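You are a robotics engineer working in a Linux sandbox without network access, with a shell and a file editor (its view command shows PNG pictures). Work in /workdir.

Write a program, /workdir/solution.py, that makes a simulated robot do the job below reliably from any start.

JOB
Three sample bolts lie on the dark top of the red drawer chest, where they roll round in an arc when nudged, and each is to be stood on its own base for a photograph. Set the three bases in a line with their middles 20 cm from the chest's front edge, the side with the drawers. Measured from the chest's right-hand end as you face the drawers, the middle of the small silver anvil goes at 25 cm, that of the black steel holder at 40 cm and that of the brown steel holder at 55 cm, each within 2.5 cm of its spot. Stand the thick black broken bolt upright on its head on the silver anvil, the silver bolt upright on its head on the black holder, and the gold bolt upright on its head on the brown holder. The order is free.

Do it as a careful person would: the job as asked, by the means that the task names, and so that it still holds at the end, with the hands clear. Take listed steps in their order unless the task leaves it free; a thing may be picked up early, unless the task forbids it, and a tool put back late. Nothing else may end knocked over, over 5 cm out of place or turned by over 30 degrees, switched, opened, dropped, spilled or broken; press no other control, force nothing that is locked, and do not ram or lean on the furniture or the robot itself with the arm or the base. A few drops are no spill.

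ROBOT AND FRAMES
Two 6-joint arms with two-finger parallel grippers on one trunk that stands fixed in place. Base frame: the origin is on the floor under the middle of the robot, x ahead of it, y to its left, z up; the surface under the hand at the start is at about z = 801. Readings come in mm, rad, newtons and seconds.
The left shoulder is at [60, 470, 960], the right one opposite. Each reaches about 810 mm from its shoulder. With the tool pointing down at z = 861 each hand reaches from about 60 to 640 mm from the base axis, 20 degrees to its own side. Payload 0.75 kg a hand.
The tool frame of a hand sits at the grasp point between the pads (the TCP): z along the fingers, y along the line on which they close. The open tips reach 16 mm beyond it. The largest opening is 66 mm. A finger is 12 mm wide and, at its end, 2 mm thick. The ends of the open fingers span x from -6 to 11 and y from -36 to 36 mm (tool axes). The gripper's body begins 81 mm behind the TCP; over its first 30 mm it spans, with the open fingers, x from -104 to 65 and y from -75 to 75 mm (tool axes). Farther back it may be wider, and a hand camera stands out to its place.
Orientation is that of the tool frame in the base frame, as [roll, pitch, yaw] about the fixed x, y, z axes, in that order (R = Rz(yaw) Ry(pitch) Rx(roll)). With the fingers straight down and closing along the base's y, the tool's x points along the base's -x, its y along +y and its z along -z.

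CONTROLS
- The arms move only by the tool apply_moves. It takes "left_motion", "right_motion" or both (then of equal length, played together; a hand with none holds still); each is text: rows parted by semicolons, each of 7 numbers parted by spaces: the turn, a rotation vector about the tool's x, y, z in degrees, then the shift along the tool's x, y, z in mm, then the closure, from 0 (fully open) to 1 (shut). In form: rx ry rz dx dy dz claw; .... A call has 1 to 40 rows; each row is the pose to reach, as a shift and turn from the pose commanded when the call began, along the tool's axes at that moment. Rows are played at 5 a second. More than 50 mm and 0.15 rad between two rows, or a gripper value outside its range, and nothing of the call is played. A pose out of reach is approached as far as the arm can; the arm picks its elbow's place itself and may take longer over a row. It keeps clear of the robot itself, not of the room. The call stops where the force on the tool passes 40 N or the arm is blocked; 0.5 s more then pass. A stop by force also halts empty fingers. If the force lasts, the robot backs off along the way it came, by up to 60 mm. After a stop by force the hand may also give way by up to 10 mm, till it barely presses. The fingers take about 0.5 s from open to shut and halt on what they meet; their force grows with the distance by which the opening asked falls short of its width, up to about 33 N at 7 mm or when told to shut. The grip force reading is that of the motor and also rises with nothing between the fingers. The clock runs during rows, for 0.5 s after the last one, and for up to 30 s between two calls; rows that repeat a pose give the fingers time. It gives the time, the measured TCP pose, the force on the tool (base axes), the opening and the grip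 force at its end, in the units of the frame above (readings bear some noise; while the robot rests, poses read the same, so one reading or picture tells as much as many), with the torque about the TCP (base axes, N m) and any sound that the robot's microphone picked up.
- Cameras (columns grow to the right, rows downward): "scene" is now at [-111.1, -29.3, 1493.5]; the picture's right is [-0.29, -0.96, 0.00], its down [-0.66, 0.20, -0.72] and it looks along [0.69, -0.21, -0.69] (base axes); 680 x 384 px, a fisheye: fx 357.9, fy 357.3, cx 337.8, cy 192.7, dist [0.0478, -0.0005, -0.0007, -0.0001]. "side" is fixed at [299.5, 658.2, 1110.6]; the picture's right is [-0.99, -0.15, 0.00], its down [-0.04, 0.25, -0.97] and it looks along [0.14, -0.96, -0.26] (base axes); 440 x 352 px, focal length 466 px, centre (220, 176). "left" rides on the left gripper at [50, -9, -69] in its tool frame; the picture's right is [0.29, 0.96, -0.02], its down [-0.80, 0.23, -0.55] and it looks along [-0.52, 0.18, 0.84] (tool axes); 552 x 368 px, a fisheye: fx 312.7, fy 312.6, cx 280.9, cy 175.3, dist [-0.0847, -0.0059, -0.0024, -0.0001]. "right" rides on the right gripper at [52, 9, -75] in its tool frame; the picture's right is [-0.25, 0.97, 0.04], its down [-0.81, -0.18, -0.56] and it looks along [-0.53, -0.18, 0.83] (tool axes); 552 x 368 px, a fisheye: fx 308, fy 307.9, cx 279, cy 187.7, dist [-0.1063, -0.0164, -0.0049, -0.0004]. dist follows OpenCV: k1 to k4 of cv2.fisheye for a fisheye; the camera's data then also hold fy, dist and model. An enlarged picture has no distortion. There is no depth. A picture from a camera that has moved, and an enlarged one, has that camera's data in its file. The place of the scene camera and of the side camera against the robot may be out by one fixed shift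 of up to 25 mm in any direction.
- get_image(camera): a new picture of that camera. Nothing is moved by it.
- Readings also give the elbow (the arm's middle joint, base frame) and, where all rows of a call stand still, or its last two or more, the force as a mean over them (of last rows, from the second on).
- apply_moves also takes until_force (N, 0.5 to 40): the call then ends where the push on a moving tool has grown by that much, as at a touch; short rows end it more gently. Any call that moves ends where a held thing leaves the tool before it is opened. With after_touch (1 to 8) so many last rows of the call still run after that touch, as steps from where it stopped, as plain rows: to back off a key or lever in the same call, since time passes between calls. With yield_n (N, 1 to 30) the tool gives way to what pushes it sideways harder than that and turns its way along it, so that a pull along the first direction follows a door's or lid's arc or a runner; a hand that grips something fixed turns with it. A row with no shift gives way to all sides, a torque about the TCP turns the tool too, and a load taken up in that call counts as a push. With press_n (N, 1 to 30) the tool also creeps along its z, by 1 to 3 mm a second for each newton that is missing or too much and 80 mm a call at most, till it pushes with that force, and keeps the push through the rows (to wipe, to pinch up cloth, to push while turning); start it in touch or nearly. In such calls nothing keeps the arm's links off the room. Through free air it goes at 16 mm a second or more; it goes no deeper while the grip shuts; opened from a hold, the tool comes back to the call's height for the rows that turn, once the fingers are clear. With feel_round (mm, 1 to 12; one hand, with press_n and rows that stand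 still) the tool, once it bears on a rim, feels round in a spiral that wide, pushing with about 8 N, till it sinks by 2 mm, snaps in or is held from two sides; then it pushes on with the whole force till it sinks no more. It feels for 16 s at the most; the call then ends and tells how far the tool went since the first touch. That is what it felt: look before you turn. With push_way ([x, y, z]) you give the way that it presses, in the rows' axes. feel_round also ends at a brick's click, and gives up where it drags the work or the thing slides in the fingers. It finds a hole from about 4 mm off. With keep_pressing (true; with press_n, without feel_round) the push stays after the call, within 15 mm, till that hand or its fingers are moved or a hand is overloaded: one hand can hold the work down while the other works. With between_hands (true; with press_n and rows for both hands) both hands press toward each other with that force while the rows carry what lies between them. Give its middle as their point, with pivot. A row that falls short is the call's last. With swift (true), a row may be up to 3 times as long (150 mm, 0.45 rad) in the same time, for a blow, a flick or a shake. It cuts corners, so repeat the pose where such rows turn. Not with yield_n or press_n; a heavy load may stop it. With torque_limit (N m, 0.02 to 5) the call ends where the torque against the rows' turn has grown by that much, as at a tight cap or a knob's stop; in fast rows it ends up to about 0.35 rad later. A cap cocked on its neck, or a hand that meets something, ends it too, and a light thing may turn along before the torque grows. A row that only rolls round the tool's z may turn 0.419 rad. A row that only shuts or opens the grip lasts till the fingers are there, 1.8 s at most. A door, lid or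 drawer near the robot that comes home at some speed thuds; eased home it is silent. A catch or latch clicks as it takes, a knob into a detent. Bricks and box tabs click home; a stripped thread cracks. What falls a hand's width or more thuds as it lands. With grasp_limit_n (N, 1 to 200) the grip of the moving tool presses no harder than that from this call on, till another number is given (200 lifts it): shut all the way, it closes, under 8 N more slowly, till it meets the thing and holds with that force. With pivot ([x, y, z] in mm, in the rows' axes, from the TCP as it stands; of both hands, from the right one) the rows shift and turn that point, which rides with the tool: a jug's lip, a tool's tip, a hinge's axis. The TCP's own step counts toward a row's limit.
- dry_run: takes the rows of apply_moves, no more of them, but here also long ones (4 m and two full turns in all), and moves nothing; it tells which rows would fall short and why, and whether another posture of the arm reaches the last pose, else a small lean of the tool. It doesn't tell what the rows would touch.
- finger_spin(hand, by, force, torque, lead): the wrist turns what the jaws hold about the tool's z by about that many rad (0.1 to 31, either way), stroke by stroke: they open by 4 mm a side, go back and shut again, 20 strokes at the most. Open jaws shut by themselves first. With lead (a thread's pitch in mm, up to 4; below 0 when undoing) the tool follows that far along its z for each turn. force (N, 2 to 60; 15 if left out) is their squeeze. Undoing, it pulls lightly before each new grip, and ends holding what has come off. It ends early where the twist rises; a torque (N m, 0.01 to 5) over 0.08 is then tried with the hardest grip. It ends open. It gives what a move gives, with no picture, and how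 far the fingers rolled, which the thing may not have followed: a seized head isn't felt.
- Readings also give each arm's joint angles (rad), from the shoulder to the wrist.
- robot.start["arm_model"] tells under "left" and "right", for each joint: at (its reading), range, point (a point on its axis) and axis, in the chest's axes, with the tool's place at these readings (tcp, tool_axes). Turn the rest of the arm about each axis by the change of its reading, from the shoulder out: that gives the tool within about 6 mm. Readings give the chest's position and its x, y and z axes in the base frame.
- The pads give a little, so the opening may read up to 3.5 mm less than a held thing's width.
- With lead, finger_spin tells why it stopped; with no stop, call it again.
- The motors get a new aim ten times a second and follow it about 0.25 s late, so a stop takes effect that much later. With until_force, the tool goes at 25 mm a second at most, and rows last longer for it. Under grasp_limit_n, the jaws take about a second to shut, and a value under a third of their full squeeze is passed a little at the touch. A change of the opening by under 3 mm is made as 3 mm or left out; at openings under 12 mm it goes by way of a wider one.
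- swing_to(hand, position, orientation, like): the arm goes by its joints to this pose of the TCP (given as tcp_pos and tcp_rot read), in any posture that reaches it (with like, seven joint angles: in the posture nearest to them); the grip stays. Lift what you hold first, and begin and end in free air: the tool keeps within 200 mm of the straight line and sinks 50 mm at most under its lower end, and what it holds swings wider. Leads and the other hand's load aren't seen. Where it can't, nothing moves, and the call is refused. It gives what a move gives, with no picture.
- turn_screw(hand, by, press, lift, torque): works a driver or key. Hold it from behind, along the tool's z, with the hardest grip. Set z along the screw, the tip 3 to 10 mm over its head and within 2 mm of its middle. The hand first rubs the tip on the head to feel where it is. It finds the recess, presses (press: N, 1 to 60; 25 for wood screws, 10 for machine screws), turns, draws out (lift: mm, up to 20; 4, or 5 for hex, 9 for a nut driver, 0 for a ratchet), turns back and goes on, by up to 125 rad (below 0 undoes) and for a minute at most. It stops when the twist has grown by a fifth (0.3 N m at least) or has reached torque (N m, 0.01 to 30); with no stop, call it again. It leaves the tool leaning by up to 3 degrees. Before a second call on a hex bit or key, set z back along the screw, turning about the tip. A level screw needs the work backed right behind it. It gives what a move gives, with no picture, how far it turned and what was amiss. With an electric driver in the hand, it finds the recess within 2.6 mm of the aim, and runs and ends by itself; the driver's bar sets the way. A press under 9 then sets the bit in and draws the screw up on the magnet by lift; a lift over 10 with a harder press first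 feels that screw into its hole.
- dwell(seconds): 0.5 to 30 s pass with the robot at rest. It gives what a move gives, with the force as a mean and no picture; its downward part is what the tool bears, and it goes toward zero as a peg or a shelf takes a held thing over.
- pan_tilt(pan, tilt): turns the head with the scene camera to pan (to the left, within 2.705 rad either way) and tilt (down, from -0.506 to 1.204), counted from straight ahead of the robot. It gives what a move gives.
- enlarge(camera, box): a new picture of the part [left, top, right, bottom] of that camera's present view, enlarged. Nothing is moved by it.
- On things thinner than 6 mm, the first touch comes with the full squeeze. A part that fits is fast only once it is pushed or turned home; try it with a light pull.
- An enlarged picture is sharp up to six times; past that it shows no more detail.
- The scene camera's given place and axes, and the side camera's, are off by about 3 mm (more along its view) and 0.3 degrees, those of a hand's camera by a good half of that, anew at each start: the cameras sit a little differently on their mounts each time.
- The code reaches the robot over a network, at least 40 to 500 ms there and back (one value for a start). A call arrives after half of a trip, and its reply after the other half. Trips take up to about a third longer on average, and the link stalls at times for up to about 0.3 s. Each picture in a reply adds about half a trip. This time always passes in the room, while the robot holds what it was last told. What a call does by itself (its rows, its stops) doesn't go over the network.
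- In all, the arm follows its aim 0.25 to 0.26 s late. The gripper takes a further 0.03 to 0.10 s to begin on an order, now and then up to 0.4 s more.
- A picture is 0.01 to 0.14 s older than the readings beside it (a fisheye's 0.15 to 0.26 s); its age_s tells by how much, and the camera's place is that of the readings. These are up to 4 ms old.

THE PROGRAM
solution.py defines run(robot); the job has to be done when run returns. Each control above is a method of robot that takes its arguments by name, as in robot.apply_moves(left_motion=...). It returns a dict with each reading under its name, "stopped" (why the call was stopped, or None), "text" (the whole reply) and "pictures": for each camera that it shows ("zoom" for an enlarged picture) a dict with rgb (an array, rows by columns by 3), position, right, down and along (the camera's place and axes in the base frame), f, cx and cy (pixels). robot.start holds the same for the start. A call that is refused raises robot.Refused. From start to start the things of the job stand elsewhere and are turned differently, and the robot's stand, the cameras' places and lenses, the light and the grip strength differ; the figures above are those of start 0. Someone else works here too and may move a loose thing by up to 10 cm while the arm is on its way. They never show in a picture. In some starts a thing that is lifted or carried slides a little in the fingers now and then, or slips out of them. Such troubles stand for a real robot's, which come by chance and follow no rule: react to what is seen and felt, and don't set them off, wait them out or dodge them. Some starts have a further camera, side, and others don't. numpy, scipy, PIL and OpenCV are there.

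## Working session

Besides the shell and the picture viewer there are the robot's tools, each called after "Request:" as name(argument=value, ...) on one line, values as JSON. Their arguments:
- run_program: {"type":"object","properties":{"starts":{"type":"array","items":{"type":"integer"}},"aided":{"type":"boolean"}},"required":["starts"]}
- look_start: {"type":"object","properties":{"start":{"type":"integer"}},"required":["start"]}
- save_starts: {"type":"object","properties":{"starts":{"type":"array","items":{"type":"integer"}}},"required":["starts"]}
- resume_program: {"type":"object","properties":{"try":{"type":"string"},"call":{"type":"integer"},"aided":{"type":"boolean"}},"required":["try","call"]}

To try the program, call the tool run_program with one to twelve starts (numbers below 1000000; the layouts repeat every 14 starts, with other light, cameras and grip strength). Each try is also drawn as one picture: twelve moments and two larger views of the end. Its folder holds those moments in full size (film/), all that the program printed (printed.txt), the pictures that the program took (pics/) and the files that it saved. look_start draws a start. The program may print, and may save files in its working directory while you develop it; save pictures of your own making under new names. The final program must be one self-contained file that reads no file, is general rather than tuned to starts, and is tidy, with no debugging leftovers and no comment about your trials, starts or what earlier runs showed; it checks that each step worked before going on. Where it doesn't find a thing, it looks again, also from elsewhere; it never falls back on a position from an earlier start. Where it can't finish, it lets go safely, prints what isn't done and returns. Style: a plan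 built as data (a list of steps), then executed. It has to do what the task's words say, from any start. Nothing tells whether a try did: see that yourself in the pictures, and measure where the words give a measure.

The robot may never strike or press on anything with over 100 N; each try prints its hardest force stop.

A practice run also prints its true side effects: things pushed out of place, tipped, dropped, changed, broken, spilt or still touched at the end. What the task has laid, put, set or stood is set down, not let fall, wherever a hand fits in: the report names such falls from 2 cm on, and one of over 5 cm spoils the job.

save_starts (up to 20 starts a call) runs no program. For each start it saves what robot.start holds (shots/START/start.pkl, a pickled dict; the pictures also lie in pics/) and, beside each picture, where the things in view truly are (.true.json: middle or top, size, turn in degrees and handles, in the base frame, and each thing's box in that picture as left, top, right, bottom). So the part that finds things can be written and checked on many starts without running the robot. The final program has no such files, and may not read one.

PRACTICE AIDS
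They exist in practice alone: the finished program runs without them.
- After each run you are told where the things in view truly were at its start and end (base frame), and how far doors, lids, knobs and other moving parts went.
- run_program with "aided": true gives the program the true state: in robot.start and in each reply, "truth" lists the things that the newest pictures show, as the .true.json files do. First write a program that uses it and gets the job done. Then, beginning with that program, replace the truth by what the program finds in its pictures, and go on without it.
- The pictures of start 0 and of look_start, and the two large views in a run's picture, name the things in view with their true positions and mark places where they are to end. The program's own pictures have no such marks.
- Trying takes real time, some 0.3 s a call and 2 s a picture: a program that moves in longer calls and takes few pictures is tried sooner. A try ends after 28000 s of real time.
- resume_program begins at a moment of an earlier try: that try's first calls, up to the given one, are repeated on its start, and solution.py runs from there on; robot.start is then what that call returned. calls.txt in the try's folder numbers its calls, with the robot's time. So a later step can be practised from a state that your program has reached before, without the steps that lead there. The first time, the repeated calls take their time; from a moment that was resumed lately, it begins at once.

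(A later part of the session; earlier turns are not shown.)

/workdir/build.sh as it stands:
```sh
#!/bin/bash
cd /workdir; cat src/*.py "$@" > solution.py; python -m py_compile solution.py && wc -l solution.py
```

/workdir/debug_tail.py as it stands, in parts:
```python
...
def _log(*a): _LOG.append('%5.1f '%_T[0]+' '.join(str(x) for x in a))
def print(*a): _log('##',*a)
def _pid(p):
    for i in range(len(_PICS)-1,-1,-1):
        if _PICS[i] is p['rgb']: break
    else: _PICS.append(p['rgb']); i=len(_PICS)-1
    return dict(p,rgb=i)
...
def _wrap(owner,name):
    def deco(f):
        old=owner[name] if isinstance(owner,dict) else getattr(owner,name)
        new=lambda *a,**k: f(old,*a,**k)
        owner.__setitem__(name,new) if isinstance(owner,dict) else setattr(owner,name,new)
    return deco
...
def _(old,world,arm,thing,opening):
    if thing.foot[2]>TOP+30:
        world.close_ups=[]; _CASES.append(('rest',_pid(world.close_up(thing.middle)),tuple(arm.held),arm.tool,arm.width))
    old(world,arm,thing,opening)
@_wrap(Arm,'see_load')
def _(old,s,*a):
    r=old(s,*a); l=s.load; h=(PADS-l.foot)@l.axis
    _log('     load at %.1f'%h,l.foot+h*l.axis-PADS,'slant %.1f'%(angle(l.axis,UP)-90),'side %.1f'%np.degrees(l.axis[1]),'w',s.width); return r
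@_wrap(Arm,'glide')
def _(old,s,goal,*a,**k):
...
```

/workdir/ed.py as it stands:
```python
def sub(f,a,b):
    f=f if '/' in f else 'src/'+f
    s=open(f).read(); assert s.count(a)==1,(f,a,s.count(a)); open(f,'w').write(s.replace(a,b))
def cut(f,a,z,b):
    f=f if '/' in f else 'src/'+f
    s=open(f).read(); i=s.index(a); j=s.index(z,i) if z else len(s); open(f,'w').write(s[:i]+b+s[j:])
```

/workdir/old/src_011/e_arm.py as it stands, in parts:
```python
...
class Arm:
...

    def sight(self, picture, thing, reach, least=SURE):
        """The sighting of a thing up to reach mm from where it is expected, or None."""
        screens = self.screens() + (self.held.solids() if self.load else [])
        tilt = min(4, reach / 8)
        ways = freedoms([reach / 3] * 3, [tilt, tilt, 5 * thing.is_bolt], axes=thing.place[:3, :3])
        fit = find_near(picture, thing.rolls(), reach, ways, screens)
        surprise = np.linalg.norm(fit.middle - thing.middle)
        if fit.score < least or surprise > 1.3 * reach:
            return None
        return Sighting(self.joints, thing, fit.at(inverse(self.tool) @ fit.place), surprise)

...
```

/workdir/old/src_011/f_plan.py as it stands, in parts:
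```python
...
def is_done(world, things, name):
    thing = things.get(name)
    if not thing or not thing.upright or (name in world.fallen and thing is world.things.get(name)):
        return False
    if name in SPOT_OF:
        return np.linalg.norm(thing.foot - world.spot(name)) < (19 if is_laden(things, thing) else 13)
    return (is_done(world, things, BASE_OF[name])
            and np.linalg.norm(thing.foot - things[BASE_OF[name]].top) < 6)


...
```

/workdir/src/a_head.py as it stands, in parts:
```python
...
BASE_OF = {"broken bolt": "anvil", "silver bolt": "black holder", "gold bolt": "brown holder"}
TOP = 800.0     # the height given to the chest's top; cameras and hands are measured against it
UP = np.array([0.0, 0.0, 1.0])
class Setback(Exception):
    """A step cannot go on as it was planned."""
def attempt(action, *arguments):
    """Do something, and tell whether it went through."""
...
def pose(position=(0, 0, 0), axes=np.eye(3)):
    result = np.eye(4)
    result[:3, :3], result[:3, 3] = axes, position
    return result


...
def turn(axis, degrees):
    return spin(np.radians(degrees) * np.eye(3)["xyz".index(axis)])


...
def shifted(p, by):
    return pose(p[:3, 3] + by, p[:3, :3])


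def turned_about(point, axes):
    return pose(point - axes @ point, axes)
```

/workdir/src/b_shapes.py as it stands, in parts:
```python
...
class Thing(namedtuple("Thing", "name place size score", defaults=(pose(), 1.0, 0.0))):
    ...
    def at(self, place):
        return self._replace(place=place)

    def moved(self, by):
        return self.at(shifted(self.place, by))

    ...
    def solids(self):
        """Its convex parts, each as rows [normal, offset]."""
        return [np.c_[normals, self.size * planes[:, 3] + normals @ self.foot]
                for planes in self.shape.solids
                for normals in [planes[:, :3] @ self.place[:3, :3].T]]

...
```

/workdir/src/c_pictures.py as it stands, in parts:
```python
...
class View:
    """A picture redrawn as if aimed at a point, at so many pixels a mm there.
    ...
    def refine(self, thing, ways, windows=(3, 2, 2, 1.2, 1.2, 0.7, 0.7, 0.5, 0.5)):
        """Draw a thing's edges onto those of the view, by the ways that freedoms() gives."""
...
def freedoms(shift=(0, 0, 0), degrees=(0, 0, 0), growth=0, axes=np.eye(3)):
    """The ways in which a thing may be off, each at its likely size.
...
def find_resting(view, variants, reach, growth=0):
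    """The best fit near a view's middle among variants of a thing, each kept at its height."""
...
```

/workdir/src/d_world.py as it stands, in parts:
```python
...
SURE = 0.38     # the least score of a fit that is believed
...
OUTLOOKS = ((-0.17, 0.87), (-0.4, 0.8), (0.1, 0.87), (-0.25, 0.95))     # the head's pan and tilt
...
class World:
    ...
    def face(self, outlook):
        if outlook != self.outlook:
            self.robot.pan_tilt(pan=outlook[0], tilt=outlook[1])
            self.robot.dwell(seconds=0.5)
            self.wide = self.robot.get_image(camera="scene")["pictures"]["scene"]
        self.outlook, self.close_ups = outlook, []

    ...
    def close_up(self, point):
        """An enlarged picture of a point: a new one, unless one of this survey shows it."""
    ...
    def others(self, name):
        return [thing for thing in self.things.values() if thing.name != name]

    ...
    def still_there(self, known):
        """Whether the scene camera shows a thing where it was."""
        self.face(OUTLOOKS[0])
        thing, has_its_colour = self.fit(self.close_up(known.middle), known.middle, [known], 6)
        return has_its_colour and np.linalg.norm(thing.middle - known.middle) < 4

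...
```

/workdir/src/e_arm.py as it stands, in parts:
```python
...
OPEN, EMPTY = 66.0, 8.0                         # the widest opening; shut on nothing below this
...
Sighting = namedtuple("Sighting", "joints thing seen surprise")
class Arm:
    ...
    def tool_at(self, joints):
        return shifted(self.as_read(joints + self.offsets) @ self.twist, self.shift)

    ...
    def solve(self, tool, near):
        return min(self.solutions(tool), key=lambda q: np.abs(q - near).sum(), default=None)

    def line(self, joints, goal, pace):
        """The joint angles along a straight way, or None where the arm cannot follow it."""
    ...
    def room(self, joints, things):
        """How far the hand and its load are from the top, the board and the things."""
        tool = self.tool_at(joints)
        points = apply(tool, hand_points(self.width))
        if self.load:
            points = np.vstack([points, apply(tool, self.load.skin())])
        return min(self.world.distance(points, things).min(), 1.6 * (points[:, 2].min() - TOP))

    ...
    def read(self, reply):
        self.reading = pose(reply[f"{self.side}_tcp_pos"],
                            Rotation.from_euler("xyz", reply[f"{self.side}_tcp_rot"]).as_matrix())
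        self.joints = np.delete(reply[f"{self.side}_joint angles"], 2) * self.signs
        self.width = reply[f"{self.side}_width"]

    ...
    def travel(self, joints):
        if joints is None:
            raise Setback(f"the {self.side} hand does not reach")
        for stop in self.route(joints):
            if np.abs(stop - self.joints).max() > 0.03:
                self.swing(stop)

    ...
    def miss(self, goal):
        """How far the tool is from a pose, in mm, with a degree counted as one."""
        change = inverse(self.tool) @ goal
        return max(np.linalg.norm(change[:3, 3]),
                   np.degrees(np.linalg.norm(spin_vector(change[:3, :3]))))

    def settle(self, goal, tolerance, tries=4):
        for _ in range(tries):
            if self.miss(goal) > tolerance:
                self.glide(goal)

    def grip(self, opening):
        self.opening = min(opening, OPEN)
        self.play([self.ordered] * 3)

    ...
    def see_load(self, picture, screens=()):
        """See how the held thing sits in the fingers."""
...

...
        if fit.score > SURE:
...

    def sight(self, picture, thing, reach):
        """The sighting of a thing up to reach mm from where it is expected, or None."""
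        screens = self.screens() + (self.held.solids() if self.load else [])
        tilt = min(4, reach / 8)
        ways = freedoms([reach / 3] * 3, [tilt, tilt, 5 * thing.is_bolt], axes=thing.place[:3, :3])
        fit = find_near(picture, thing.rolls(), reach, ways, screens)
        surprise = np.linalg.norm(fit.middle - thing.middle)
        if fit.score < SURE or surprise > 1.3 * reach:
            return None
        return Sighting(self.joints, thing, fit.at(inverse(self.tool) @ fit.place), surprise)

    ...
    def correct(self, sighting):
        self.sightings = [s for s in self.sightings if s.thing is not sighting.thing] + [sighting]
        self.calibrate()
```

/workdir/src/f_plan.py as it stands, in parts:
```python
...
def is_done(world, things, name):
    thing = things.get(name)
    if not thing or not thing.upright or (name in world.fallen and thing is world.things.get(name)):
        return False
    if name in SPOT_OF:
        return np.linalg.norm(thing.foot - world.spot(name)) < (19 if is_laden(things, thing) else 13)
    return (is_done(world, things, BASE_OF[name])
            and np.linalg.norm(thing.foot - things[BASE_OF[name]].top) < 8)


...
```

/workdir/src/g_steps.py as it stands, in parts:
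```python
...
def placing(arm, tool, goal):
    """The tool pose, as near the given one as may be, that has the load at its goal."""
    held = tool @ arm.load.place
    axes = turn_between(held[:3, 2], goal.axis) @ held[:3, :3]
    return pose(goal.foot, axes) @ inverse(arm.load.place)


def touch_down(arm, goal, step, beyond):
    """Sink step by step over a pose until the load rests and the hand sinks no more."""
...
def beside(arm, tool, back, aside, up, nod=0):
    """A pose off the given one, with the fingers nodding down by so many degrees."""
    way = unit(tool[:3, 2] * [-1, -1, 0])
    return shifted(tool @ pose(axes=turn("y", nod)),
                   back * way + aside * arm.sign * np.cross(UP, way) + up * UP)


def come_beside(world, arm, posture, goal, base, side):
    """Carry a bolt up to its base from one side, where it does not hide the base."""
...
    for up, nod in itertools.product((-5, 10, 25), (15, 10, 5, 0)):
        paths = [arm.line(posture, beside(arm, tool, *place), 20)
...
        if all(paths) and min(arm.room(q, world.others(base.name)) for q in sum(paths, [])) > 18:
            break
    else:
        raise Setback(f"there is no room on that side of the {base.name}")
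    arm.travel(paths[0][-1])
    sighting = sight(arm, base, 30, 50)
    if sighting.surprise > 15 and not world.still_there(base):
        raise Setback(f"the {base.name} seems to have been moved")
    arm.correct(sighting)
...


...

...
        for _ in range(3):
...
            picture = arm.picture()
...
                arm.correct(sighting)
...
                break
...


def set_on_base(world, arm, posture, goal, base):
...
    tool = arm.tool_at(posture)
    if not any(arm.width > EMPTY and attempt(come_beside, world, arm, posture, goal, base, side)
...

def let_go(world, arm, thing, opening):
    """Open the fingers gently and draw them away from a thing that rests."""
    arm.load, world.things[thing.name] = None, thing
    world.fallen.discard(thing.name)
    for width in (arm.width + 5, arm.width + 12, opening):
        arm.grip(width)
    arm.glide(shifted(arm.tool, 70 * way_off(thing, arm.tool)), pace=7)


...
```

```bash
cd /workdir && cat ed.py && cp -r src old/src_011 && cat > e1.py <<'E'
from ed import *
cut('src/g_steps.py','def come_beside','def let_go','''def come_beside(world, arm, posture, goal, base, side):
    """Carry a bolt up to its base from one side, where it does not hide the base."""
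    tool, near = arm.tool_at(posture), (27, 45 * side, 15)
    for up, nod in itertools.product((-5, 10, 25), (15, 10, 5, 0)):
        paths = [arm.line(posture, beside(arm, tool, *place), 20)
                 for place in ((85, 55 * side, up, nod), near)]
        if all(paths) and min(arm.room(q, world.others(base.name)) for q in sum(paths, [])) > 18:
            break
    else:
        raise Setback(f"there is no room on that side of the {base.name}")
    arm.travel(paths[0][-1])
    sighting = sight(arm, base, 30, 50)
    if sighting.surprise > 15 and not world.still_there(base):
        raise Setback(f"the {base.name} seems to have been moved")
    arm.correct(sighting)
    arm.settle(beside(arm, placing(arm, tool, goal), *near), 3)


def lower(arm, tool, goal, base, watch_base):
    """Bring a held bolt over its base and down until it rests, watching how it sits."""
    def over(height):
        return shifted(placing(arm, tool, goal), height * UP)

    screens = base.moved(3 * UP).solids()
    for height, tolerance in ((13, 3), (4, 1.5)):
        for _ in range(3):
            arm.settle(over(height), 0.8 * tolerance)
            picture = arm.picture()
            arm.see_load(picture, screens)
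            if watch_base and (sighting := arm.sight(picture, base, 6)):
                arm.correct(sighting)
            if arm.miss(over(height)) < tolerance:
                break
    touch_down(arm, over(0), 2, 12)
    arm.see_load(arm.picture(), screens)


def set_on_base(world, arm, posture, goal, base):
    """Set a held bolt down on its base, again until the scene camera shows it in the middle."""
    tool = arm.tool_at(posture)
    if not any(arm.width > EMPTY and attempt(come_beside, world, arm, posture, goal, base, side)
               for side in (1, -1)):
        raise Setback(f"the {goal.name} did not get to the {base.name}")
    for repeat in range(4):
        lower(arm, tool, goal.at(pose(base.top)), base, watch_base=not repeat)
        base = arm.see_resting(base)
        off = np.linalg.norm(([arm.held.foot, arm.held.middle] - base.top)[:, :2], axis=1)
        if off.max() < base.thickness / 10 + 1.4 + repeat / 2:
            return
    raise Setback(f"the {goal.name} does not stand squarely on the {base.name}")


''')
sub('src/e_arm.py','''    def sight(self, picture, thing, reach, least=SURE):''','''    def see_resting(self, base):
        """Correct the arm by where the scene camera shows its load on a base; give that as seen."""
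        held = self.held.moved(UP * (base.top - self.held.foot))
        self.world.face(OUTLOOKS[0])
        picture = self.world.close_up(held.foot)
        view = View(picture, held.middle, 70, 2.0, self.screens())
        fit = view.refine(find_resting(view, [held], 18), freedoms((4, 4, 0), (2, 2, 5)))
        if fit.score > SURE:
            self.correct(Sighting(self.joints, fit, self.load, 0))
        view = View(picture, base.middle, 70, 2.0, self.screens() + self.held.solids())
        fit = find_resting(view, [base], 30)
        return fit if fit.score > SURE else base

    def sight(self, picture, thing, reach):''')
sub('src/e_arm.py','fit.score < least or','fit.score < SURE or')
sub('src/f_plan.py','things[BASE_OF[name]].top) < 6)','things[BASE_OF[name]].top) < 8)')
sub('debug_tail.py','''    if thing.foot[2]>TOP+30:
        world.close_ups=[]; _CASES.append(('rest',_pid(world.close_up(thing.middle)),tuple(arm.held),arm.tool,arm.width))
    old(world,arm,thing,opening)
''','''    old(world,arm,thing,opening)
@_wrap(Arm,'see_resting')
def _(old,s,base):
    h=s.held; a=(tuple(h),s.tool,s.width); b=old(s,base); _CASES.append(('rest',_pid(s.world.close_ups[-1]),*a))
    _log('  resting#%d'%(len(_CASES)-1),h.name,'%.2f'%s.sightings[-1].thing.score,'hand',h.foot-base.top,'scene',(s.held.foot-b.top)[:2],'tilt',np.degrees(s.held.axis[:2]),'base',(b.foot-base.foot)[:2]); return b
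''')
E
python e1.py && grep -n "def come_beside" -A3 src/g_steps.py && grep -n "def let_go" -B4 src/g_steps.py && ./build.sh debug_tail.py
```

```text
def sub(f,a,b):
    f=f if '/' in f else 'src/'+f
    s=open(f).read(); assert s.count(a)==1,(f,a,s.count(a)); open(f,'w').write(s.replace(a,b))
def cut(f,a,z,b):
    f=f if '/' in f else 'src/'+f
    s=open(f).read(); i=s.index(a); j=s.index(z,i) if z else len(s); open(f,'w').write(s[:i]+b+s[j:])Traceback (most recent call last):
  File "/workdir/e1.py", line 71, in <module>
    sub('debug_tail.py','''    if thing.foot[2]>TOP+30:
    ~~~^^^^^^^^^^^^^^^^^^^^^^^^^^^^^^^^^^^^^^^^^^^^^^^^
            world.close_ups=[]; _CASES.append(('rest',_pid(world.close_up(thing.middle)),tuple(arm.held),arm.tool,arm.width))
            ^^^^^^^^^^^^^^^^^^^^^^^^^^^^^^^^^^^^^^^^^^^^^^^^^^^^^^^^^^^^^^^^^^^^^^^^^^^^^^^^^^^^^^^^^^^^^^^^^^^^^^^^^^^^^^^^^
    ...<5 lines>...
        _log('  resting#%d'%(len(_CASES)-1),h.name,'%.2f'%s.sightings[-1].thing.score,'hand',h.foot-base.top,'scene',(s.held.foot-b.top)[:2],'tilt',np.degrees(s.held.axis[:2]),'base',(b.foot-base.foot)[:2]); return b
        ^^^^^^^^^^^^^^^^^^^^^^^^^^^^^^^^^^^^^^^^^^^^^^^^^^^^^^^^^^^^^^^^^^^^^^^^^^^^^^^^^^^^^^^^^^^^^^^^^^^^^^^^^^^^^^^^^^^^^^^^^^^^^^^^^^^^^^^^^^^^^^^^^^^^^^^^^^^^^^^^^^^^^^^^^^^^^^^^^^^^^^^^^^^^^^^^^^^^^^^^^^^^^^^^
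    ''')
    ^^^^
  File "/workdir/ed.py", line 3, in sub
    s=open(f).read(); assert s.count(a)==1,(f,a,s.count(a)); open(f,'w').write(s.replace(a,b))
      ~~~~^^^
FileNotFoundError: [Errno 2] No such file or directory: 'src/debug_tail.py'
```

```bash
cd /workdir && python - <<'E'
s=open('e1.py').read(); i=s.index("sub('debug_tail.py'")
exec('from ed import *\n'+s[i:].replace("'debug_tail.py'","'./debug_tail.py'"))
E
grep -c see_resting src/*.py debug_tail.py; ./build.sh debug_tail.py
```

```text
src/a_head.py:0
src/b_shapes.py:0
src/c_pictures.py:0
src/d_world.py:0
src/e_arm.py:1
src/f_plan.py:0
src/g_steps.py:1
debug_tail.py:1
1608 solution.py
```

Request:
run_program(starts=[22,108,113,109,32,33])

```text
start 22: the program ran to its end; ended at 462 s after 341 calls; force stops 0; side effects: none; picture: runs/013_start22/film.png
truly, at the start (base frame, mm): threaded bolt holder middle [433.0, -21.0, 822.0], turned -113.0 degrees; fixture chest top top [433.0, 363.0, 799.0], turned -90.0 degrees; m-twenty hex bolt middle [376.0, -257.0, 812.0], turned -90.0 degrees; small spare anvil middle [568.0, -449.0, 823.0], turned -60.0 degrees; broken bolt middle [401.0, -437.0, 815.0], turned -90.0 degrees; threaded bolt holder middle [532.0, 109.0, 819.0], turned 145.0 degrees; m-twenty hex bolt middle [398.0, 163.0, 812.0], turned -90.0 degrees; m-sixteen washer middle [554.0, -294.0, 801.0], turned -53.0 degrees; m-sixteen wedges drawer middle [334.0, 138.0, 680.0], slid to 37.3 (shut 0.0, open 240.0); m-twenty wedges drawer middle [369.0, -312.0, 680.0], slid to 0.0 (shut 0.0, open 240.0); wedge test plate middle [345.0, 140.0, 654.0], turned -90.0 degrees
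truly, at the end (base frame, mm): threaded bolt holder middle [461.0, -134.0, 822.0], turned -123.0 degrees; fixture chest top top [433.0, 363.0, 799.0], turned -90.0 degrees; m-twenty hex bolt middle [461.0, -134.0, 882.0], turned -47.0 degrees; small spare anvil middle [467.0, -287.0, 823.0], turned 16.0 degrees; broken bolt middle [467.0, -287.0, 889.0], turned -80.0 degrees; threaded bolt holder middle [462.0, 16.0, 819.0], turned 138.0 degrees; m-twenty hex bolt middle [463.0, 14.0, 874.0], turned -143.0 degrees; impact record sheet middle [424.0, 563.0, 800.0], its own corners [[308.0, 423.0, 800.0], [517.0, 407.0, 799.0], [540.0, 703.0, 800.0], [330.0, 719.0, 800.0]], 100% lying open; m-twelve wedges drawer middle [348.0, 588.0, 680.0], slid to 25.5 (shut 0.0, open 240.0); m-sixteen washer middle [554.0, -294.0, 801.0], turned -53.0 degrees; m-twenty wedges drawer middle [369.0, -312.0, 680.0], slid to 0.0 (shut 0.0, open 240.0); wedge test plate middle [341.0, 255.0, 653.0], turned -90.0 degrees
truly, parts that move: m-sixteen wedges drawer slides from 0 (shut) to 240 (open) mm: 37.3 at the start, 37.3 to 37.3 on the way, 37.3 at the end; m-twenty wedges drawer slides from 0 (shut) to 240 (open) mm: 0 at the start, 0 to 0 on the way, 0 at the end; m-twelve wedges drawer slides from 0 (shut) to 240 (open) mm: 25.5 at the start, 25.5 to 25.5 on the way, 25.5 at the end; m-twenty holders drawer slides from 0 (shut) to 240 (open) mm: 0 at the start, 0 to 0 on the way, 0 at the end; m-sixteen holders drawer slides from 0 (shut) to 240 (open) mm: 47.1 at the start, 47.1 to 47.1 on the way, 47.1 at the end
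calls 341 t 453 real 662 Done: each bolt stands on its base.

start 108: the program ran to its end; ended at 492 s after 412 calls; force stops 0; side effects: none; picture: runs/013_start108/film.png
truly, at the start (base frame, mm): threaded bolt holder middle [592.0, 34.0, 824.0], turned -105.0 degrees; fixture chest top top [413.0, 398.0, 799.0], turned -84.0 degrees; m-twenty hex bolt middle [428.0, -224.0, 812.0], turned -84.0 degrees; small spare anvil middle [564.0, -303.0, 821.0], turned -56.0 degrees; broken bolt middle [473.0, -400.0, 815.0], turned -84.0 degrees; threaded bolt holder middle [473.0, 121.0, 820.0], turned 87.0 degrees; m-twenty hex bolt middle [401.0, 196.0, 812.0], turned -84.0 degrees; m-sixteen wedges drawer middle [378.0, 168.0, 680.0], slid to 0.0 (shut 0.0, open 240.0); m-twenty wedges drawer middle [396.0, -282.0, 680.0], slid to 31.4 (shut 0.0, open 240.0); wedge test plate middle [383.0, -170.0, 653.0], turned -84.0 degrees
truly, at the end (base frame, mm): threaded bolt holder middle [498.0, -94.0, 824.0], turned -135.0 degrees; fixture chest top top [413.0, 398.0, 799.0], turned -84.0 degrees; m-twenty hex bolt middle [498.0, -93.0, 884.0], turned -53.0 degrees; small spare anvil middle [518.0, -240.0, 821.0], turned -44.0 degrees; broken bolt middle [519.0, -239.0, 886.0], turned -65.0 degrees; threaded bolt holder middle [484.0, 53.0, 820.0], turned 90.0 degrees; m-twenty hex bolt middle [485.0, 53.0, 877.0], turned -121.0 degrees; impact record sheet middle [381.0, 596.0, 800.0], its own corners [[282.0, 444.0, 800.0], [492.0, 452.0, 799.0], [480.0, 749.0, 800.0], [271.0, 740.0, 800.0]], 100% lying open; m-twelve wedges drawer middle [329.0, 616.0, 680.0], slid to 0.0 (shut 0.0, open 240.0); wedge test plate middle [410.0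, -398.0, 656.0], turned -84.0 degrees; m-twenty wedges drawer middle [396.0, -282.0, 680.0], slid to 31.4 (shut 0.0, open 240.0); wedge test plate middle [402.0, -287.0, 654.0], turned -84.0 degrees
truly, parts that move: m-sixteen wedges drawer slides from 0 (shut) to 240 (open) mm: 0 at the start, 0 to 0 on the way, 0 at the end; m-twenty wedges drawer slides from 0 (shut) to 240 (open) mm: 31.4 at the start, 31.4 to 31.4 on the way, 31.4 at the end; m-twelve wedges drawer slides from 0 (shut) to 240 (open) mm: 0 at the start, 0 to 0 on the way, 0 at the end; m-sixteen holders drawer slides from 0 (shut) to 240 (open) mm: 0 at the start, 0 to 0 on the way, 0 at the end; m-sixteen washers drawer slides from 0 (shut) to 240 (open) mm: 0 at the start, 0 to 0 on the way, 0 at the end; m-twenty holders drawer slides from 0 (shut) to 240 (open) mm: 0 at the start, 0 to 0 on the way, 0 at the end; m-twenty washers drawer slides from 0 (shut) to 240 (open) mm: 0 at the start, 0 to 0 on the way, 0 at the end
calls 412 t 489 real 735 move brown holder to a handier place|left arm stopped: stopped in row 3 (left hand): held |Done: each bolt stands on its base.

start 113: the program ran to its end; ended at 393 s after 342 calls; force stops 0; side effects: none; picture: runs/013_start113/film.png
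truly, at the start (base frame, mm): threaded bolt holder middle [473.0, 2.0, 829.0], turned -108.0 degrees; fixture chest top top [481.0, 369.0, 805.0], turned -90.0 degrees; m-twenty hex bolt middle [431.0, -251.0, 818.0], turned -90.0 degrees; small spare anvil middle [559.0, -418.0, 828.0], turned 158.0 degrees; broken bolt middle [458.0, -431.0, 820.0], turned -90.0 degrees; threaded bolt holder middle [601.0, 161.0, 826.0], turned 178.0 degrees; m-twenty hex bolt middle [448.0, 169.0, 818.0], turned -90.0 degrees; m-sixteen wedges drawer middle [378.0, 143.0, 686.0], slid to 43.7 (shut 0.0, open 240.0); wedge test plate middle [396.0, 38.0, 661.0], turned -90.0 degrees; m-twenty wedges drawer middle [425.0, -306.0, 686.0], slid to 0.0 (shut 0.0, open 240.0); wedge test plate middle [389.0, 145.0, 660.0], turned -90.0 degrees; m-sixteen washer middle [634.0, -310.0, 806.0], turned -113.0 degrees; wedge test plate middle [384.0, 260.0, 659.0], turned -90.0 degrees
truly, at the end (base frame, mm): threaded bolt holder middle [515.0, -125.0, 830.0], turned -120.0 degrees; fixture chest top top [481.0, 369.0, 805.0], turned -90.0 degrees; m-twenty hex bolt middle [516.0, -123.0, 890.0], turned -47.0 degrees; small spare anvil middle [518.0, -277.0, 828.0], turned 171.0 degrees; broken bolt middle [518.0, -276.0, 893.0], turned -65.0 degrees; threaded bolt holder middle [516.0, 26.0, 826.0], turned 175.0 degrees; m-twenty hex bolt middle [515.0, 27.0, 882.0], turned -126.0 degrees; impact record sheet middle [469.0, 569.0, 805.0], its own corners [[355.0, 427.0, 805.0], [565.0, 414.0, 805.0], [583.0, 711.0, 805.0], [374.0, 724.0, 805.0]], 100% lying open; m-twelve wedges drawer middle [419.0, 594.0, 686.0], slid to 0.0 (shut 0.0, open 240.0); m-twenty wedges drawer middle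 [425.0, -306.0, 686.0], slid to 0.0 (shut 0.0, open 240.0); m-sixteen washer middle [634.0, -310.0, 806.0], turned -113.0 degrees; wedge test plate middle [384.0, 260.0, 659.0], turned -90.0 degrees
truly, parts that move: m-sixteen wedges drawer slides from 0 (shut) to 240 (open) mm: 43.7 at the start, 43.7 to 43.7 on the way, 43.7 at the end; m-twenty wedges drawer slides from 0 (shut) to 240 (open) mm: 0 at the start, 0 to 0 on the way, 0 at the end; m-twelve wedges drawer slides from 0 (shut) to 240 (open) mm: 0 at the start, 0 to 0 on the way, 0 at the end; m-twenty holders drawer slides from 0 (shut) to 240 (open) mm: 41.9 at the start, 41.9 to 41.9 on the way, 41.9 at the end; m-sixteen holders drawer slides from 0 (shut) to 240 (open) mm: 0 at the start, 0 to 0 on the way, 0 at the end
calls 342 t 390 real 593 right hand does not see anvil where it was|Done: each bolt stands on its base.

start 109: the program ran to its end; ended at 434 s after 389 calls; force stops 0; side effects: none; picture: runs/013_start109/film.png
truly, at the start (base frame, mm): threaded bolt holder middle [577.0, -4.0, 826.0], turned -165.0 degrees; fixture chest top top [473.0, 381.0, 802.0], turned -93.0 degrees; m-twenty hex bolt middle [387.0, -235.0, 814.0], turned -93.0 degrees; small spare anvil middle [479.0, -351.0, 823.0], turned -69.0 degrees; broken bolt middle [404.0, -416.0, 817.0], turned -93.0 degrees; threaded bolt holder middle [575.0, 165.0, 822.0], turned -129.0 degrees; m-twenty hex bolt middle [429.0, 183.0, 814.0], turned -93.0 degrees; impact record sheet middle [474.0, 582.0, 802.0], its own corners [[352.0, 447.0, 802.0], [560.0, 421.0, 802.0], [596.0, 716.0, 802.0], [388.0, 742.0, 802.0]], 100% lying open; m-twelve wedges drawer middle [391.0, 611.0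, 683.0], slid to 34.2 (shut 0.0, open 240.0); m-sixteen washer middle [607.0, -305.0, 803.0], turned -62.0 degrees; m-twenty wedges drawer middle [345.0, -288.0, 683.0], slid to 33.0 (shut 0.0, open 240.0); wedge test plate middle [350.0, -175.0, 655.0], turned -93.0 degrees; wedge test plate middle [350.0, -293.0, 656.0], turned -93.0 degrees; wiping rag middle [499.0, 1029.0, 805.0], its own corners [[415.0, 1147.0, 806.0], [398.0, 931.0, 806.0], [577.0, 914.0, 806.0], [594.0, 1130.0, 806.0]], 100% lying open; cloth tray middle [497.0, 1031.0, 812.0], turned -93.0 degrees; m-twelve holders drawer middle [425.0, 609.0, 545.0], slid to 0.0 (shut 0.0, open 240.0)
truly, at the end (base frame, mm): threaded bolt holder middle [479.0, -118.0, 826.0], turned 167.0 degrees; fixture chest top top [473.0, 381.0, 802.0], turned -93.0 degrees; m-twenty hex bolt middle [479.0, -118.0, 886.0], turned -50.0 degrees; small spare anvil middle [471.0, -269.0, 823.0], turned -55.0 degrees; broken bolt middle [473.0, -269.0, 886.0], turned -60.0 degrees; threaded bolt holder middle [486.0, 28.0, 822.0], turned -159.0 degrees; m-twenty hex bolt middle [486.0, 28.0, 878.0], turned -137.0 degrees; impact record sheet middle [474.0, 582.0, 802.0], its own corners [[352.0, 447.0, 802.0], [560.0, 421.0, 802.0], [596.0, 716.0, 802.0], [388.0, 742.0, 802.0]], 100% lying open; m-twelve wedges drawer middle [391.0, 611.0, 683.0], slid to 34.2 (shut 0.0, open 240.0); wedge test plate middle [340.0, -404.0, 658.0], turned -93.0 degrees; m-twenty wedges drawer middle [345.0, -288.0, 683.0], slid to 33.0 (shut 0.0, open 240.0); wedge test plate middle [350.0, -293.0, 656.0], turned -93.0 degrees; m-sixteen washer middle [607.0, -305.0, 803.0], turned -62.0 degrees; wedge test plate middle [368.0, 279.0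, 655.0], turned -93.0 degrees
truly, parts that move: m-twelve wedges drawer slides from 0 (shut) to 240 (open) mm: 34.2 at the start, 34.2 to 34.2 on the way, 34.2 at the end; m-twenty wedges drawer slides from 0 (shut) to 240 (open) mm: 33 at the start, 33 to 33 on the way, 33 at the end; m-twelve holders drawer slides from 0 (shut) to 240 (open) mm: 0 at the start, 0 to 0 on the way, 0 at the end; m-sixteen wedges drawer slides from 0 (shut) to 240 (open) mm: 45.9 at the start, 45.9 to 45.9 on the way, 45.9 at the end; m-sixteen holders drawer slides from 0 (shut) to 240 (open) mm: 0 at the start, 0 to 0 on the way, 0 at the end; m-twenty holders drawer slides from 0 (shut) to 240 (open) mm: 0 at the start, 0 to 0 on the way, 0 at the end
calls 389 t 432 real 662 move black holder to a handier place|Done: each bolt stands on its base.

start 32: the program ran to its end; ended at 423 s after 346 calls; force stops 0; side effects: none; picture: runs/013_start32/film.png
truly, at the start (base frame, mm): threaded bolt holder middle [538.0, -69.0, 827.0], turned -21.0 degrees; fixture chest top top [500.0, 350.0, 803.0], turned -94.0 degrees; m-twenty hex bolt middle [406.0, -265.0, 815.0], turned -94.0 degrees; small spare anvil middle [577.0, -516.0, 826.0], turned 112.0 degrees; broken bolt middle [420.0, -447.0, 818.0], turned -94.0 degrees; threaded bolt holder middle [614.0, 75.0, 823.0], turned -52.0 degrees; m-twenty hex bolt middle [453.0, 153.0, 815.0], turned -94.0 degrees; m-sixteen wedges drawer middle [425.0, 129.0, 684.0], slid to 0.0 (shut 0.0, open 240.0); m-sixteen washer middle [543.0, -396.0, 804.0], turned -83.0 degrees; m-twenty wedges drawer middle [395.0, -320.0, 684.0], slid to 0.0 (shut 0.0, open 240.0)
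truly, at the end (base frame, mm): threaded bolt holder middle [498.0, -149.0, 827.0], turned -24.0 degrees; fixture chest top top [500.0, 350.0, 803.0], turned -94.0 degrees; m-twenty hex bolt middle [499.0, -147.0, 887.0], turned -49.0 degrees; small spare anvil middle [493.0, -302.0, 826.0], turned 170.0 degrees; broken bolt middle [496.0, -301.0, 892.0], turned -70.0 degrees; threaded bolt holder middle [510.0, -1.0, 823.0], turned -70.0 degrees; m-twenty hex bolt middle [510.0, -1.0, 880.0], turned -127.0 degrees; impact record sheet middle [503.0, 550.0, 803.0], its own corners [[379.0, 417.0, 803.0], [587.0, 389.0, 803.0], [627.0, 683.0, 803.0], [419.0, 711.0, 803.0]], 100% lying open; m-sixteen washer middle [543.0, -396.0, 804.0], turned -83.0 degrees; m-twelve wedges drawer middle [454.0, 578.0, 684.0], slid to 0.0 (shut 0.0, open 240.0); m-twenty wedges drawer middle [395.0, -320.0, 684.0], slid to 0.0 (shut 0.0, open 240.0)
truly, parts that move: m-sixteen wedges drawer slides from 0 (shut) to 240 (open) mm: 0 at the start, 0 to 0 on the way, 0 at the end; m-twenty wedges drawer slides from 0 (shut) to 240 (open) mm: 0 at the start, 0 to 0 on the way, 0 at the end; m-twelve wedges drawer slides from 0 (shut) to 240 (open) mm: 0 at the start, 0 to 0 on the way, 0 at the end; m-twenty holders drawer slides from 0 (shut) to 240 (open) mm: 0 at the start, 0 to 0 on the way, 0 at the end; m-sixteen holders drawer slides from 0 (shut) to 240 (open) mm: 0 at the start, 0 to 0 on the way, 0 at the end
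calls 346 t 420 real 616 Done: each bolt stands on its base.

start 33: the program ran to its end; ended at 455 s after 367 calls; force stops 0; side effects: none; picture: runs/013_start33/film.png
truly, at the start (base frame, mm): threaded bolt holder middle [489.0, -75.0, 830.0], turned -138.0 degrees; fixture chest top top [473.0, 357.0, 807.0], turned -90.0 degrees; m-twenty hex bolt middle [418.0, -263.0, 820.0], turned -90.0 degrees; small spare anvil middle [589.0, -497.0, 831.0], turned 100.0 degrees; broken bolt middle [444.0, -443.0, 822.0], turned -90.0 degrees; threaded bolt holder middle [620.0, 154.0, 827.0], turned 2.0 degrees; m-twenty hex bolt middle [439.0, 157.0, 820.0], turned -90.0 degrees; m-sixteen washer middle [622.0, -356.0, 808.0], turned -109.0 degrees; m-twenty wedges drawer middle [364.0, -318.0, 688.0], slid to 46.7 (shut 0.0, open 240.0); m-sixteen wedges drawer middle [412.0, 132.0, 688.0], slid to 0.0 (shut 0.0, open 240.0); wedge test plate middle [370.0, -323.0, 662.0], turned -90.0 degrees; wedge test plate middle [365.0, -435.0, 663.0], turned -90.0 degrees; wedge test plate middle [364.0, -205.0, 661.0], turned -90.0 degrees
truly, at the end (base frame, mm): threaded bolt holder middle [505.0, -140.0, 830.0], turned -138.0 degrees; fixture chest top top [473.0, 357.0, 807.0], turned -90.0 degrees; m-twenty hex bolt middle [504.0, -139.0, 890.0], turned -48.0 degrees; small spare anvil middle [505.0, -294.0, 831.0], turned 141.0 degrees; broken bolt middle [508.0, -294.0, 898.0], turned -70.0 degrees; threaded bolt holder middle [510.0, 7.0, 827.0], turned -28.0 degrees; m-twenty hex bolt middle [509.0, 7.0, 882.0], turned -140.0 degrees; impact record sheet middle [463.0, 557.0, 807.0], its own corners [[348.0, 416.0, 807.0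], [557.0, 401.0, 807.0], [579.0, 697.0, 807.0], [369.0, 712.0, 807.0]], 100% lying open; m-twelve wedges drawer middle [413.0, 582.0, 688.0], slid to 0.0 (shut 0.0, open 240.0); wedge test plate middle [365.0, -435.0, 663.0], turned -90.0 degrees; m-twenty wedges drawer middle [364.0, -318.0, 688.0], slid to 46.7 (shut 0.0, open 240.0); wedge test plate middle [370.0, -323.0, 662.0], turned -90.0 degrees; m-sixteen washer middle [622.0, -356.0, 808.0], turned -109.0 degrees
truly, parts that move: m-twenty wedges drawer slides from 0 (shut) to 240 (open) mm: 46.7 at the start, 46.7 to 46.7 on the way, 46.7 at the end; m-sixteen wedges drawer slides from 0 (shut) to 240 (open) mm: 0 at the start, 0 to 0 on the way, 0 at the end; m-twelve wedges drawer slides from 0 (shut) to 240 (open) mm: 0 at the start, 0 to 0 on the way, 0 at the end; m-twenty holders drawer slides from 0 (shut) to 240 (open) mm: 0 at the start, 0 to 0 on the way, 0 at the end; m-sixteen holders drawer slides from 0 (shut) to 240 (open) mm: 0 at the start, 0 to 0 on the way, 0 at the end
calls 367 t 452 real 677 Done: each bolt stands on its base.
```

```bash
cd /workdir && ls runs | tr '\n' ' ' && ./rep 013 '*' '!! |resting' | grep -v 'reach 6 score'
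```

```text
002_start0 003_start0 003_start1 003_start3 004_start10 004_start11 004_start12 004_start13 004_start17 004_start2 004_start4 004_start5 004_start6 004_start7 004_start8 004_start9 005_start0 006_start0 006_start1 007_start0 008_start0 008_start1 008_start2 008_start3 009_start2 009_start3 009_start4 009_start5 010_start10 010_start11 010_start4 010_start7 011_start20 011_start22 011_start23 011_start26 011_start27 011_start31 013_start108 013_start109 013_start113 013_start22 013_start32 013_start33 == 013_start108
6.6 ## move the brown holder to a handier place
172.6 !! call 127 apply_moves stopped in row 3 (left hand): the held thing left the tool; the commanded pose is now the measured o
172.6 ## the left arm stopped: stopped in row 3 (left hand): the held thing left the tool; the commanded pose is now the measured 
301.8 resting#346 gold bolt 0.59 hand [0.5 -0.9 -0.6] scene [1.1 -0.5] tilt [-0.9 -0.] base [0.4 -0.]
369.2 resting#432 silver bolt 0.65 hand [2.4 1.2 -0.7] scene [-1.1 -0.1] tilt [-0.4 0.6] base [0.4 0.2]
474.7 resting#560 broken bolt 0.70 hand [1.6 0.6 -0.1] scene [1.2 0.4] tilt [-0.1 -0.3] base [0.6 0.2]
489.1 ## Done: each bolt stands on its base.
== 013_start109
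5.3 ## move the black holder to a handier place
247.8 resting#303 gold bolt 0.55 hand [1.1 -1.2 -1.1] scene [-1.1 -0.2] tilt [-0.4 0.5] base [-0. -0.4]
310.5 resting#383 silver bolt 0.69 hand [1.6 1.7 -0.1] scene [-0.8 0.5] tilt [-0.1 0.] base [-0.4 -0.2]
418.0 resting#522 broken bolt 0.64 hand [1.5 -0.4 0.1] scene [2.2 -0.6] tilt [-0.1 0.3] base [0.2 0.1]
431.9 ## Done: each bolt stands on its base.
== 013_start113
185.7 resting#225 gold bolt 0.50 hand [0.9 -0.4 -1.3] scene [-2.8 0.5] tilt [0.4 -0.2] base [-0.4 -0.3]
199.4 off [('gold', '-2.1 -0. 0.')]
251.9 resting#310 silver bolt 0.63 hand [0.2 1.1 -0.] scene [-0.8 1.] tilt [-0.9 0.1] base [0.3 0.2]
275.9 fit#336 sight anvil reach 20 score 0.05 d [26.4 15.9 9.1]
275.9 ## the right hand does not see the anvil where it was
281.2 off [('anvil', '-38.9 60.7 0.')]
376.1 resting#471 broken bolt 0.67 hand [1.1 1.5 -0.3] scene [-0.1 0.3] tilt [-0.4 -0.3] base [0. 0.]
390.0 ## Done: each bolt stands on its base.
== 013_start22
216.1 resting#225 gold bolt 0.59 hand [1.7 -1.9 -0.6] scene [0.4 -1.6] tilt [-0.6 -0.3] base [0.5 0.]
296.0 resting#306 silver bolt 0.62 hand [0.3 -0.9 0.3] scene [-1. -0.3] tilt [-0.4 -0.1] base [0. -0.]
382.1 off [('anvil', '6.5 -1.8 0.')]
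437.4 resting#448 broken bolt 0.70 hand [0.4 -0.3 2.5] scene [-0.7 -0.1] tilt [-0.6 0.] base [0. 0.]
453.4 ## Done: each bolt stands on its base.
== 013_start32
205.7 resting#225 gold bolt 0.62 hand [0.6 -1. 0.9] scene [0.2 0.6] tilt [-0.5 -0.2] base [0.1 0.2]
283.1 resting#320 silver bolt 0.72 hand [0. 1.6 -0.8] scene [-0.8 2.2] tilt [0.6 -0.7] base [0.5 0.2]
405.5 resting#464 broken bolt 0.71 hand [1.8 0.4 1.] scene [2.2 0.5] tilt [0.3 0.1] base [0. 0.]
419.7 off [('broke', '2.3 0.4 0.')]
419.7 ## Done: each bolt stands on its base.
== 013_start33
96.6 still_there#100 brown holder False 0.26
156.1 off [('brown', '6.4 -1.9 0.')]
218.8 resting#236 gold bolt 0.60 hand [0.9 -0.9 -0.3] scene [-2.5 -0.4] tilt [0.2 -0.1] base [0.4 0.]
299.8 resting#332 silver bolt 0.64 hand [4.3 2. -0.5] scene [-0.9 0.4] tilt [-0.4 0.] base [0.1 0.1]
436.4 resting#487 broken bolt 0.63 hand [2.6 -0.8 1.] scene [2.9 -0.] tilt [0.4 0.1] base [0. 0.]
451.5 off [('broke', '2.8 -0.1 0.')]
451.5 ## Done: each bolt stands on its base.
```

```bash
cd /workdir && W=330 ./lg 013_start108 166 186 | cut -c1-330 | grep -v scene#; grep -h "left the tool" runs/0*/log.txt | cut -c1-60 | head -20; grep -l "left the tool" runs/0*/log.txt
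```

```text
166.1 glide l by [-2.2 0.7 -2.4] miss [0.8 -0.3 0.] [0. -0.3 0.1] z 838.7 lead [-2 -7 6 -3 -6 4] F [3.6, -0.9, 6.3]
167.2 fit#177 sight brown holder reach 10 score 0.84 d [0.4 0.3 0.1] rot [0. 0.1 0.]
167.2 hand left offs [0.1 -0.2 -0.5 -0.8 -1.9 -1.3] shift [-11.9 14. -5.4] twist [0.3 -0. -0.1]
169.0 grip 0.0 39.6 29.2 moved [-0.6 0.5 -0.9]
170.7 glide l by [0. 0. 30.] miss [-5.1 2.3 -15.4] [0.9 1.9 -0.5] z 852.4 lead [-2 -52 -15 -4 1 -1] F [-1.2, 0.6, -15.6]
172.6 !! call 127 apply_moves stopped in row 3 (left hand): the held thing left the tool; the commanded pose is now the measured one ['stopped in row 3 (left hand): the held thing left the tool; the commanded pose is now the measured one']
172.6 ## the left arm stopped: stopped in row 3 (left hand): the held thing left the tool; the commanded pose is now the measured one
173.9 grip 0.0 0.0 21.8 moved [0. 0. 0.]
176.2 glide l by [0. 0. 60.] miss [-2.5 0.9 -12.5] [0.7 1.4 -0.2] z 923.5 lead [0 -22 -9 2 4 -5] F [-1.9, -0.1, -8.7]
177.4 glide l by [2.5 -0.9 12.5] miss [-0.6 1.5 -0.4] [0.3 0.1 0.3] z 935.5 lead [0 -21 -11 -5 1 4] F [0.2, 0.7, -7.3]
178.9 swing l [296.8 502.5 1017.9] [0.08, -0.38, 2.09, -0.0, 1.43, 0.08] miss [2.3 -1.1 -0.1] lead [1 -25 3 0 8 -4]
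178.9 survey anvil 0.61 [242 184 0] black 0.73 [199 399 0] broke 0.63 [99 98 19] brown 0.75 [190 787 0] gold 0.69 [98 697 16] silve 0.58 [79 277 16] missing set()
178.9 ## set the brown holder on its spot
105.2 !! call 99 swing_to stopped (left hand): the held thin
105.2 ## the left arm stopped: stopped (left hand): the held
299.3 !! call 279 apply_moves stopped in row 1 (right hand):
299.3 ## the right arm stopped: stopped in row 1 (right hand
247.8 !! call 163 apply_moves stopped in row 1 (right hand):
247.8 ## the right arm stopped: stopped in row 1 (right hand
195.7 !! call 129 apply_moves stopped in row 4 (left hand): 
195.7 ## the left arm stopped: stopped in row 4 (left hand):
172.6 !! call 127 apply_moves stopped in row 3 (left hand): 
172.6 ## the left arm stopped: stopped in row 3 (left hand):
runs/005_start0/log.txt
runs/008_start0/log.txt
runs/009_start4/log.txt
runs/010_start4/log.txt
runs/013_start108/log.txt
```

```bash
cd /workdir && cat > scenA.py <<'E'

# ---- scenario A: each bolt is let fall once, just after lifting, at an odd heading
_DROPPED=set()
@_wrap(globals(),'leave')
def _(old,world,arm,goal,base=None):
    if goal.is_bolt and goal.name not in _DROPPED:
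        _DROPPED.add(goal.name); rng=np.random.default_rng(int(abs(world.chest[0,3])*100)+len(_DROPPED))
        attempt(rise,arm,20)
        for deg in rng.permutation([-160,-130,-100,-70,70,100,130,160]):
            q=arm.solve(turned_about(arm.tool[:3,3],turn('z',deg))@arm.tool,arm.joints)
            if q is not None and abs(q[3]-arm.joints[3])<1 and arm.room(q,world.things.values())>25 and attempt(arm.travel,q): break
        attempt(arm.settle,shifted(arm.tool,-25*UP),6)
        print('TEST drop',goal.name,deg); arm.grip(OPEN); arm.grip(0)
    old(world,arm,goal,base)
E
./build.sh debug_tail.py scenA.py
```

```text
1622 solution.py
```

Request:
run_program(starts=[34,35])

```text
start 34: the program ran to its end; ended at 549 s after 484 calls; force stops 0; side effects: none; picture: runs/014_start34/film.png
truly, at the start (base frame, mm): threaded bolt holder middle [543.0, -84.0, 819.0], turned -109.0 degrees; fixture chest top top [452.0, 339.0, 795.0], turned -92.0 degrees; m-twenty hex bolt middle [381.0, -279.0, 807.0], turned -92.0 degrees; small spare anvil middle [491.0, -478.0, 817.0], turned 77.0 degrees; broken bolt middle [403.0, -460.0, 810.0], turned -92.0 degrees; threaded bolt holder middle [508.0, 126.0, 815.0], turned -65.0 degrees; m-twenty hex bolt middle [413.0, 140.0, 807.0], turned -92.0 degrees; m-sixteen wedges drawer middle [386.0, 116.0, 676.0], slid to 0.0 (shut 0.0, open 240.0); m-sixteen washer middle [599.0, -343.0, 796.0], turned -50.0 degrees; m-twenty wedges drawer middle [373.0, -334.0, 676.0], slid to 0.0 (shut 0.0, open 240.0)
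truly, at the end (base frame, mm): threaded bolt holder middle [472.0, -159.0, 819.0], turned -109.0 degrees; fixture chest top top [452.0, 339.0, 795.0], turned -92.0 degrees; m-twenty hex bolt middle [472.0, -159.0, 879.0], turned -50.0 degrees; small spare anvil middle [469.0, -311.0, 817.0], turned 95.0 degrees; broken bolt middle [469.0, -311.0, 882.0], turned -50.0 degrees; threaded bolt holder middle [477.0, -12.0, 815.0], turned -76.0 degrees; m-twenty hex bolt middle [476.0, -12.0, 871.0], turned 161.0 degrees; impact record sheet middle [448.0, 539.0, 795.0], its own corners [[329.0, 402.0, 795.0], [538.0, 381.0, 795.0], [567.0, 677.0, 795.0], [358.0, 697.0, 795.0]], 100% lying open; m-twelve wedges drawer middle [355.0, 567.0, 676.0], slid to 42.7 (shut 0.0, open 240.0); m-twenty wedges drawer middle [373.0, -334.0, 676.0], slid to 0.0 (shut 0.0, open 240.0); m-sixteen washer middle [599.0, -343.0, 796.0], turned -50.0 degrees
truly, parts that move: m-sixteen wedges drawer slides from 0 (shut) to 240 (open) mm: 0 at the start, 0 to 0 on the way, 0 at the end; m-twenty wedges drawer slides from 0 (shut) to 240 (open) mm: 0 at the start, 0 to 0 on the way, 0 at the end; m-twelve wedges drawer slides from 0 (shut) to 240 (open) mm: 42.7 at the start, 42.7 to 42.7 on the way, 42.7 at the end; m-twenty holders drawer slides from 0 (shut) to 240 (open) mm: 0 at the start, 0 to 0 on the way, 0 at the end; m-sixteen holders drawer slides from 0 (shut) to 240 (open) mm: 0 at the start, 0 to 0 on the way, 0 at the end
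calls 482 t 546 real 922 left hand does not see brown holder where it was|TEST drop gold bolt -100|left arm stopped: stopped (left hand): held thing lef|gold bolt did not get to brown holder|TEST drop silver bolt 130|right arm stopped: stopped (right hand): held thing l|silver bolt did not get to black holder|right arm refused a move: it found no way there; nothing |TEST drop broken bolt 70|broken bolt did not get to anvil|right arm refused a move: it found no way there; nothing |Done: each bolt stands on its base.

start 35: the program ran to its end; ended at 795 s after 576 calls; force stops 0; side effects: none; picture: runs/014_start35/film.png
truly, at the start (base frame, mm): threaded bolt holder middle [578.0, 54.0, 831.0], turned 120.0 degrees; fixture chest top top [457.0, 424.0, 807.0], turned -88.0 degrees; m-twenty hex bolt middle [430.0, -197.0, 820.0], turned -88.0 degrees; small spare anvil middle [558.0, -426.0, 830.0], turned -149.0 degrees; broken bolt middle [464.0, -376.0, 822.0], turned -88.0 degrees; threaded bolt holder middle [549.0, 206.0, 827.0], turned -86.0 degrees; m-twenty hex bolt middle [432.0, 223.0, 820.0], turned -88.0 degrees; impact record sheet middle [438.0, 624.0, 807.0], its own corners [[329.0, 478.0, 807.0], [539.0, 472.0, 807.0], [547.0, 769.0, 807.0], [337.0, 775.0, 808.0]], 100% lying open; m-twelve wedges drawer middle [387.0, 647.0, 688.0], slid to 0.0 (shut 0.0, open 240.0); m-sixteen washer middle [592.0, -325.0, 809.0], turned -120.0 degrees; m-twenty wedges drawer middle [426.0, -253.0, 688.0], slid to 0.0 (shut 0.0, open 240.0)
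truly, at the end (base frame, mm): threaded bolt holder middle [511.0, -73.0, 831.0], turned 102.0 degrees; fixture chest top top [457.0, 424.0, 807.0], turned -88.0 degrees; m-twenty hex bolt middle [510.0, -74.0, 890.0], turned -30.0 degrees; small spare anvil middle [516.0, -224.0, 830.0], turned -127.0 degrees; broken bolt middle [517.0, -223.0, 895.0], turned -60.0 degrees; threaded bolt holder middle [506.0, 76.0, 827.0], turned -109.0 degrees; m-twenty hex bolt middle [507.0, 76.0, 883.0], turned -130.0 degrees; impact record sheet middle [438.0, 624.0, 807.0], its own corners [[329.0, 478.0, 807.0], [539.0, 472.0, 807.0], [547.0, 769.0, 807.0], [337.0, 775.0, 808.0]], 100% lying open; m-twelve wedges drawer middle [387.0, 647.0, 688.0], slid to 0.0 (shut 0.0, open 240.0); m-sixteen washer middle [592.0, -325.0, 809.0], turned -120.0 degrees; m-twenty wedges drawer middle [426.0, -253.0, 688.0], slid to 0.0 (shut 0.0, open 240.0)
truly, parts that move: m-twelve wedges drawer slides from 0 (shut) to 240 (open) mm: 0 at the start, 0 to 0 on the way, 0 at the end; m-twenty wedges drawer slides from 0 (shut) to 240 (open) mm: 0 at the start, 0 to 0 on the way, 0 at the end; m-sixteen wedges drawer slides from 0 (shut) to 240 (open) mm: 0 at the start, 0 to 0 on the way, 0 at the end; m-sixteen holders drawer slides from 0 (shut) to 240 (open) mm: 0 at the start, 0 to 0 on the way, 0 at the end; m-twenty holders drawer slides from 0 (shut) to 240 (open) mm: 0 at the start, 0 to 0 on the way, 0 at the end
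calls 572 t 790 real 1248 move black holder to a handier place|left hand does not see brown holder where it was|TEST drop gold bolt -130|gold bolt did not get to brown holder|TEST drop silver bolt -130|right arm stopped: stopped (right hand): held thing l|silver bolt did not get to black holder|right arm refused a move: it found no way there; nothing |TEST drop broken bolt 130|broken bolt did not get to anvil|right arm refused a move: it found no way there; nothing |right arm refused a move: it found no way there; nothing |broken bolt did not get to anvil|right arm refused a move: it found no way there; nothing |Done: each bolt stands on its base.
```

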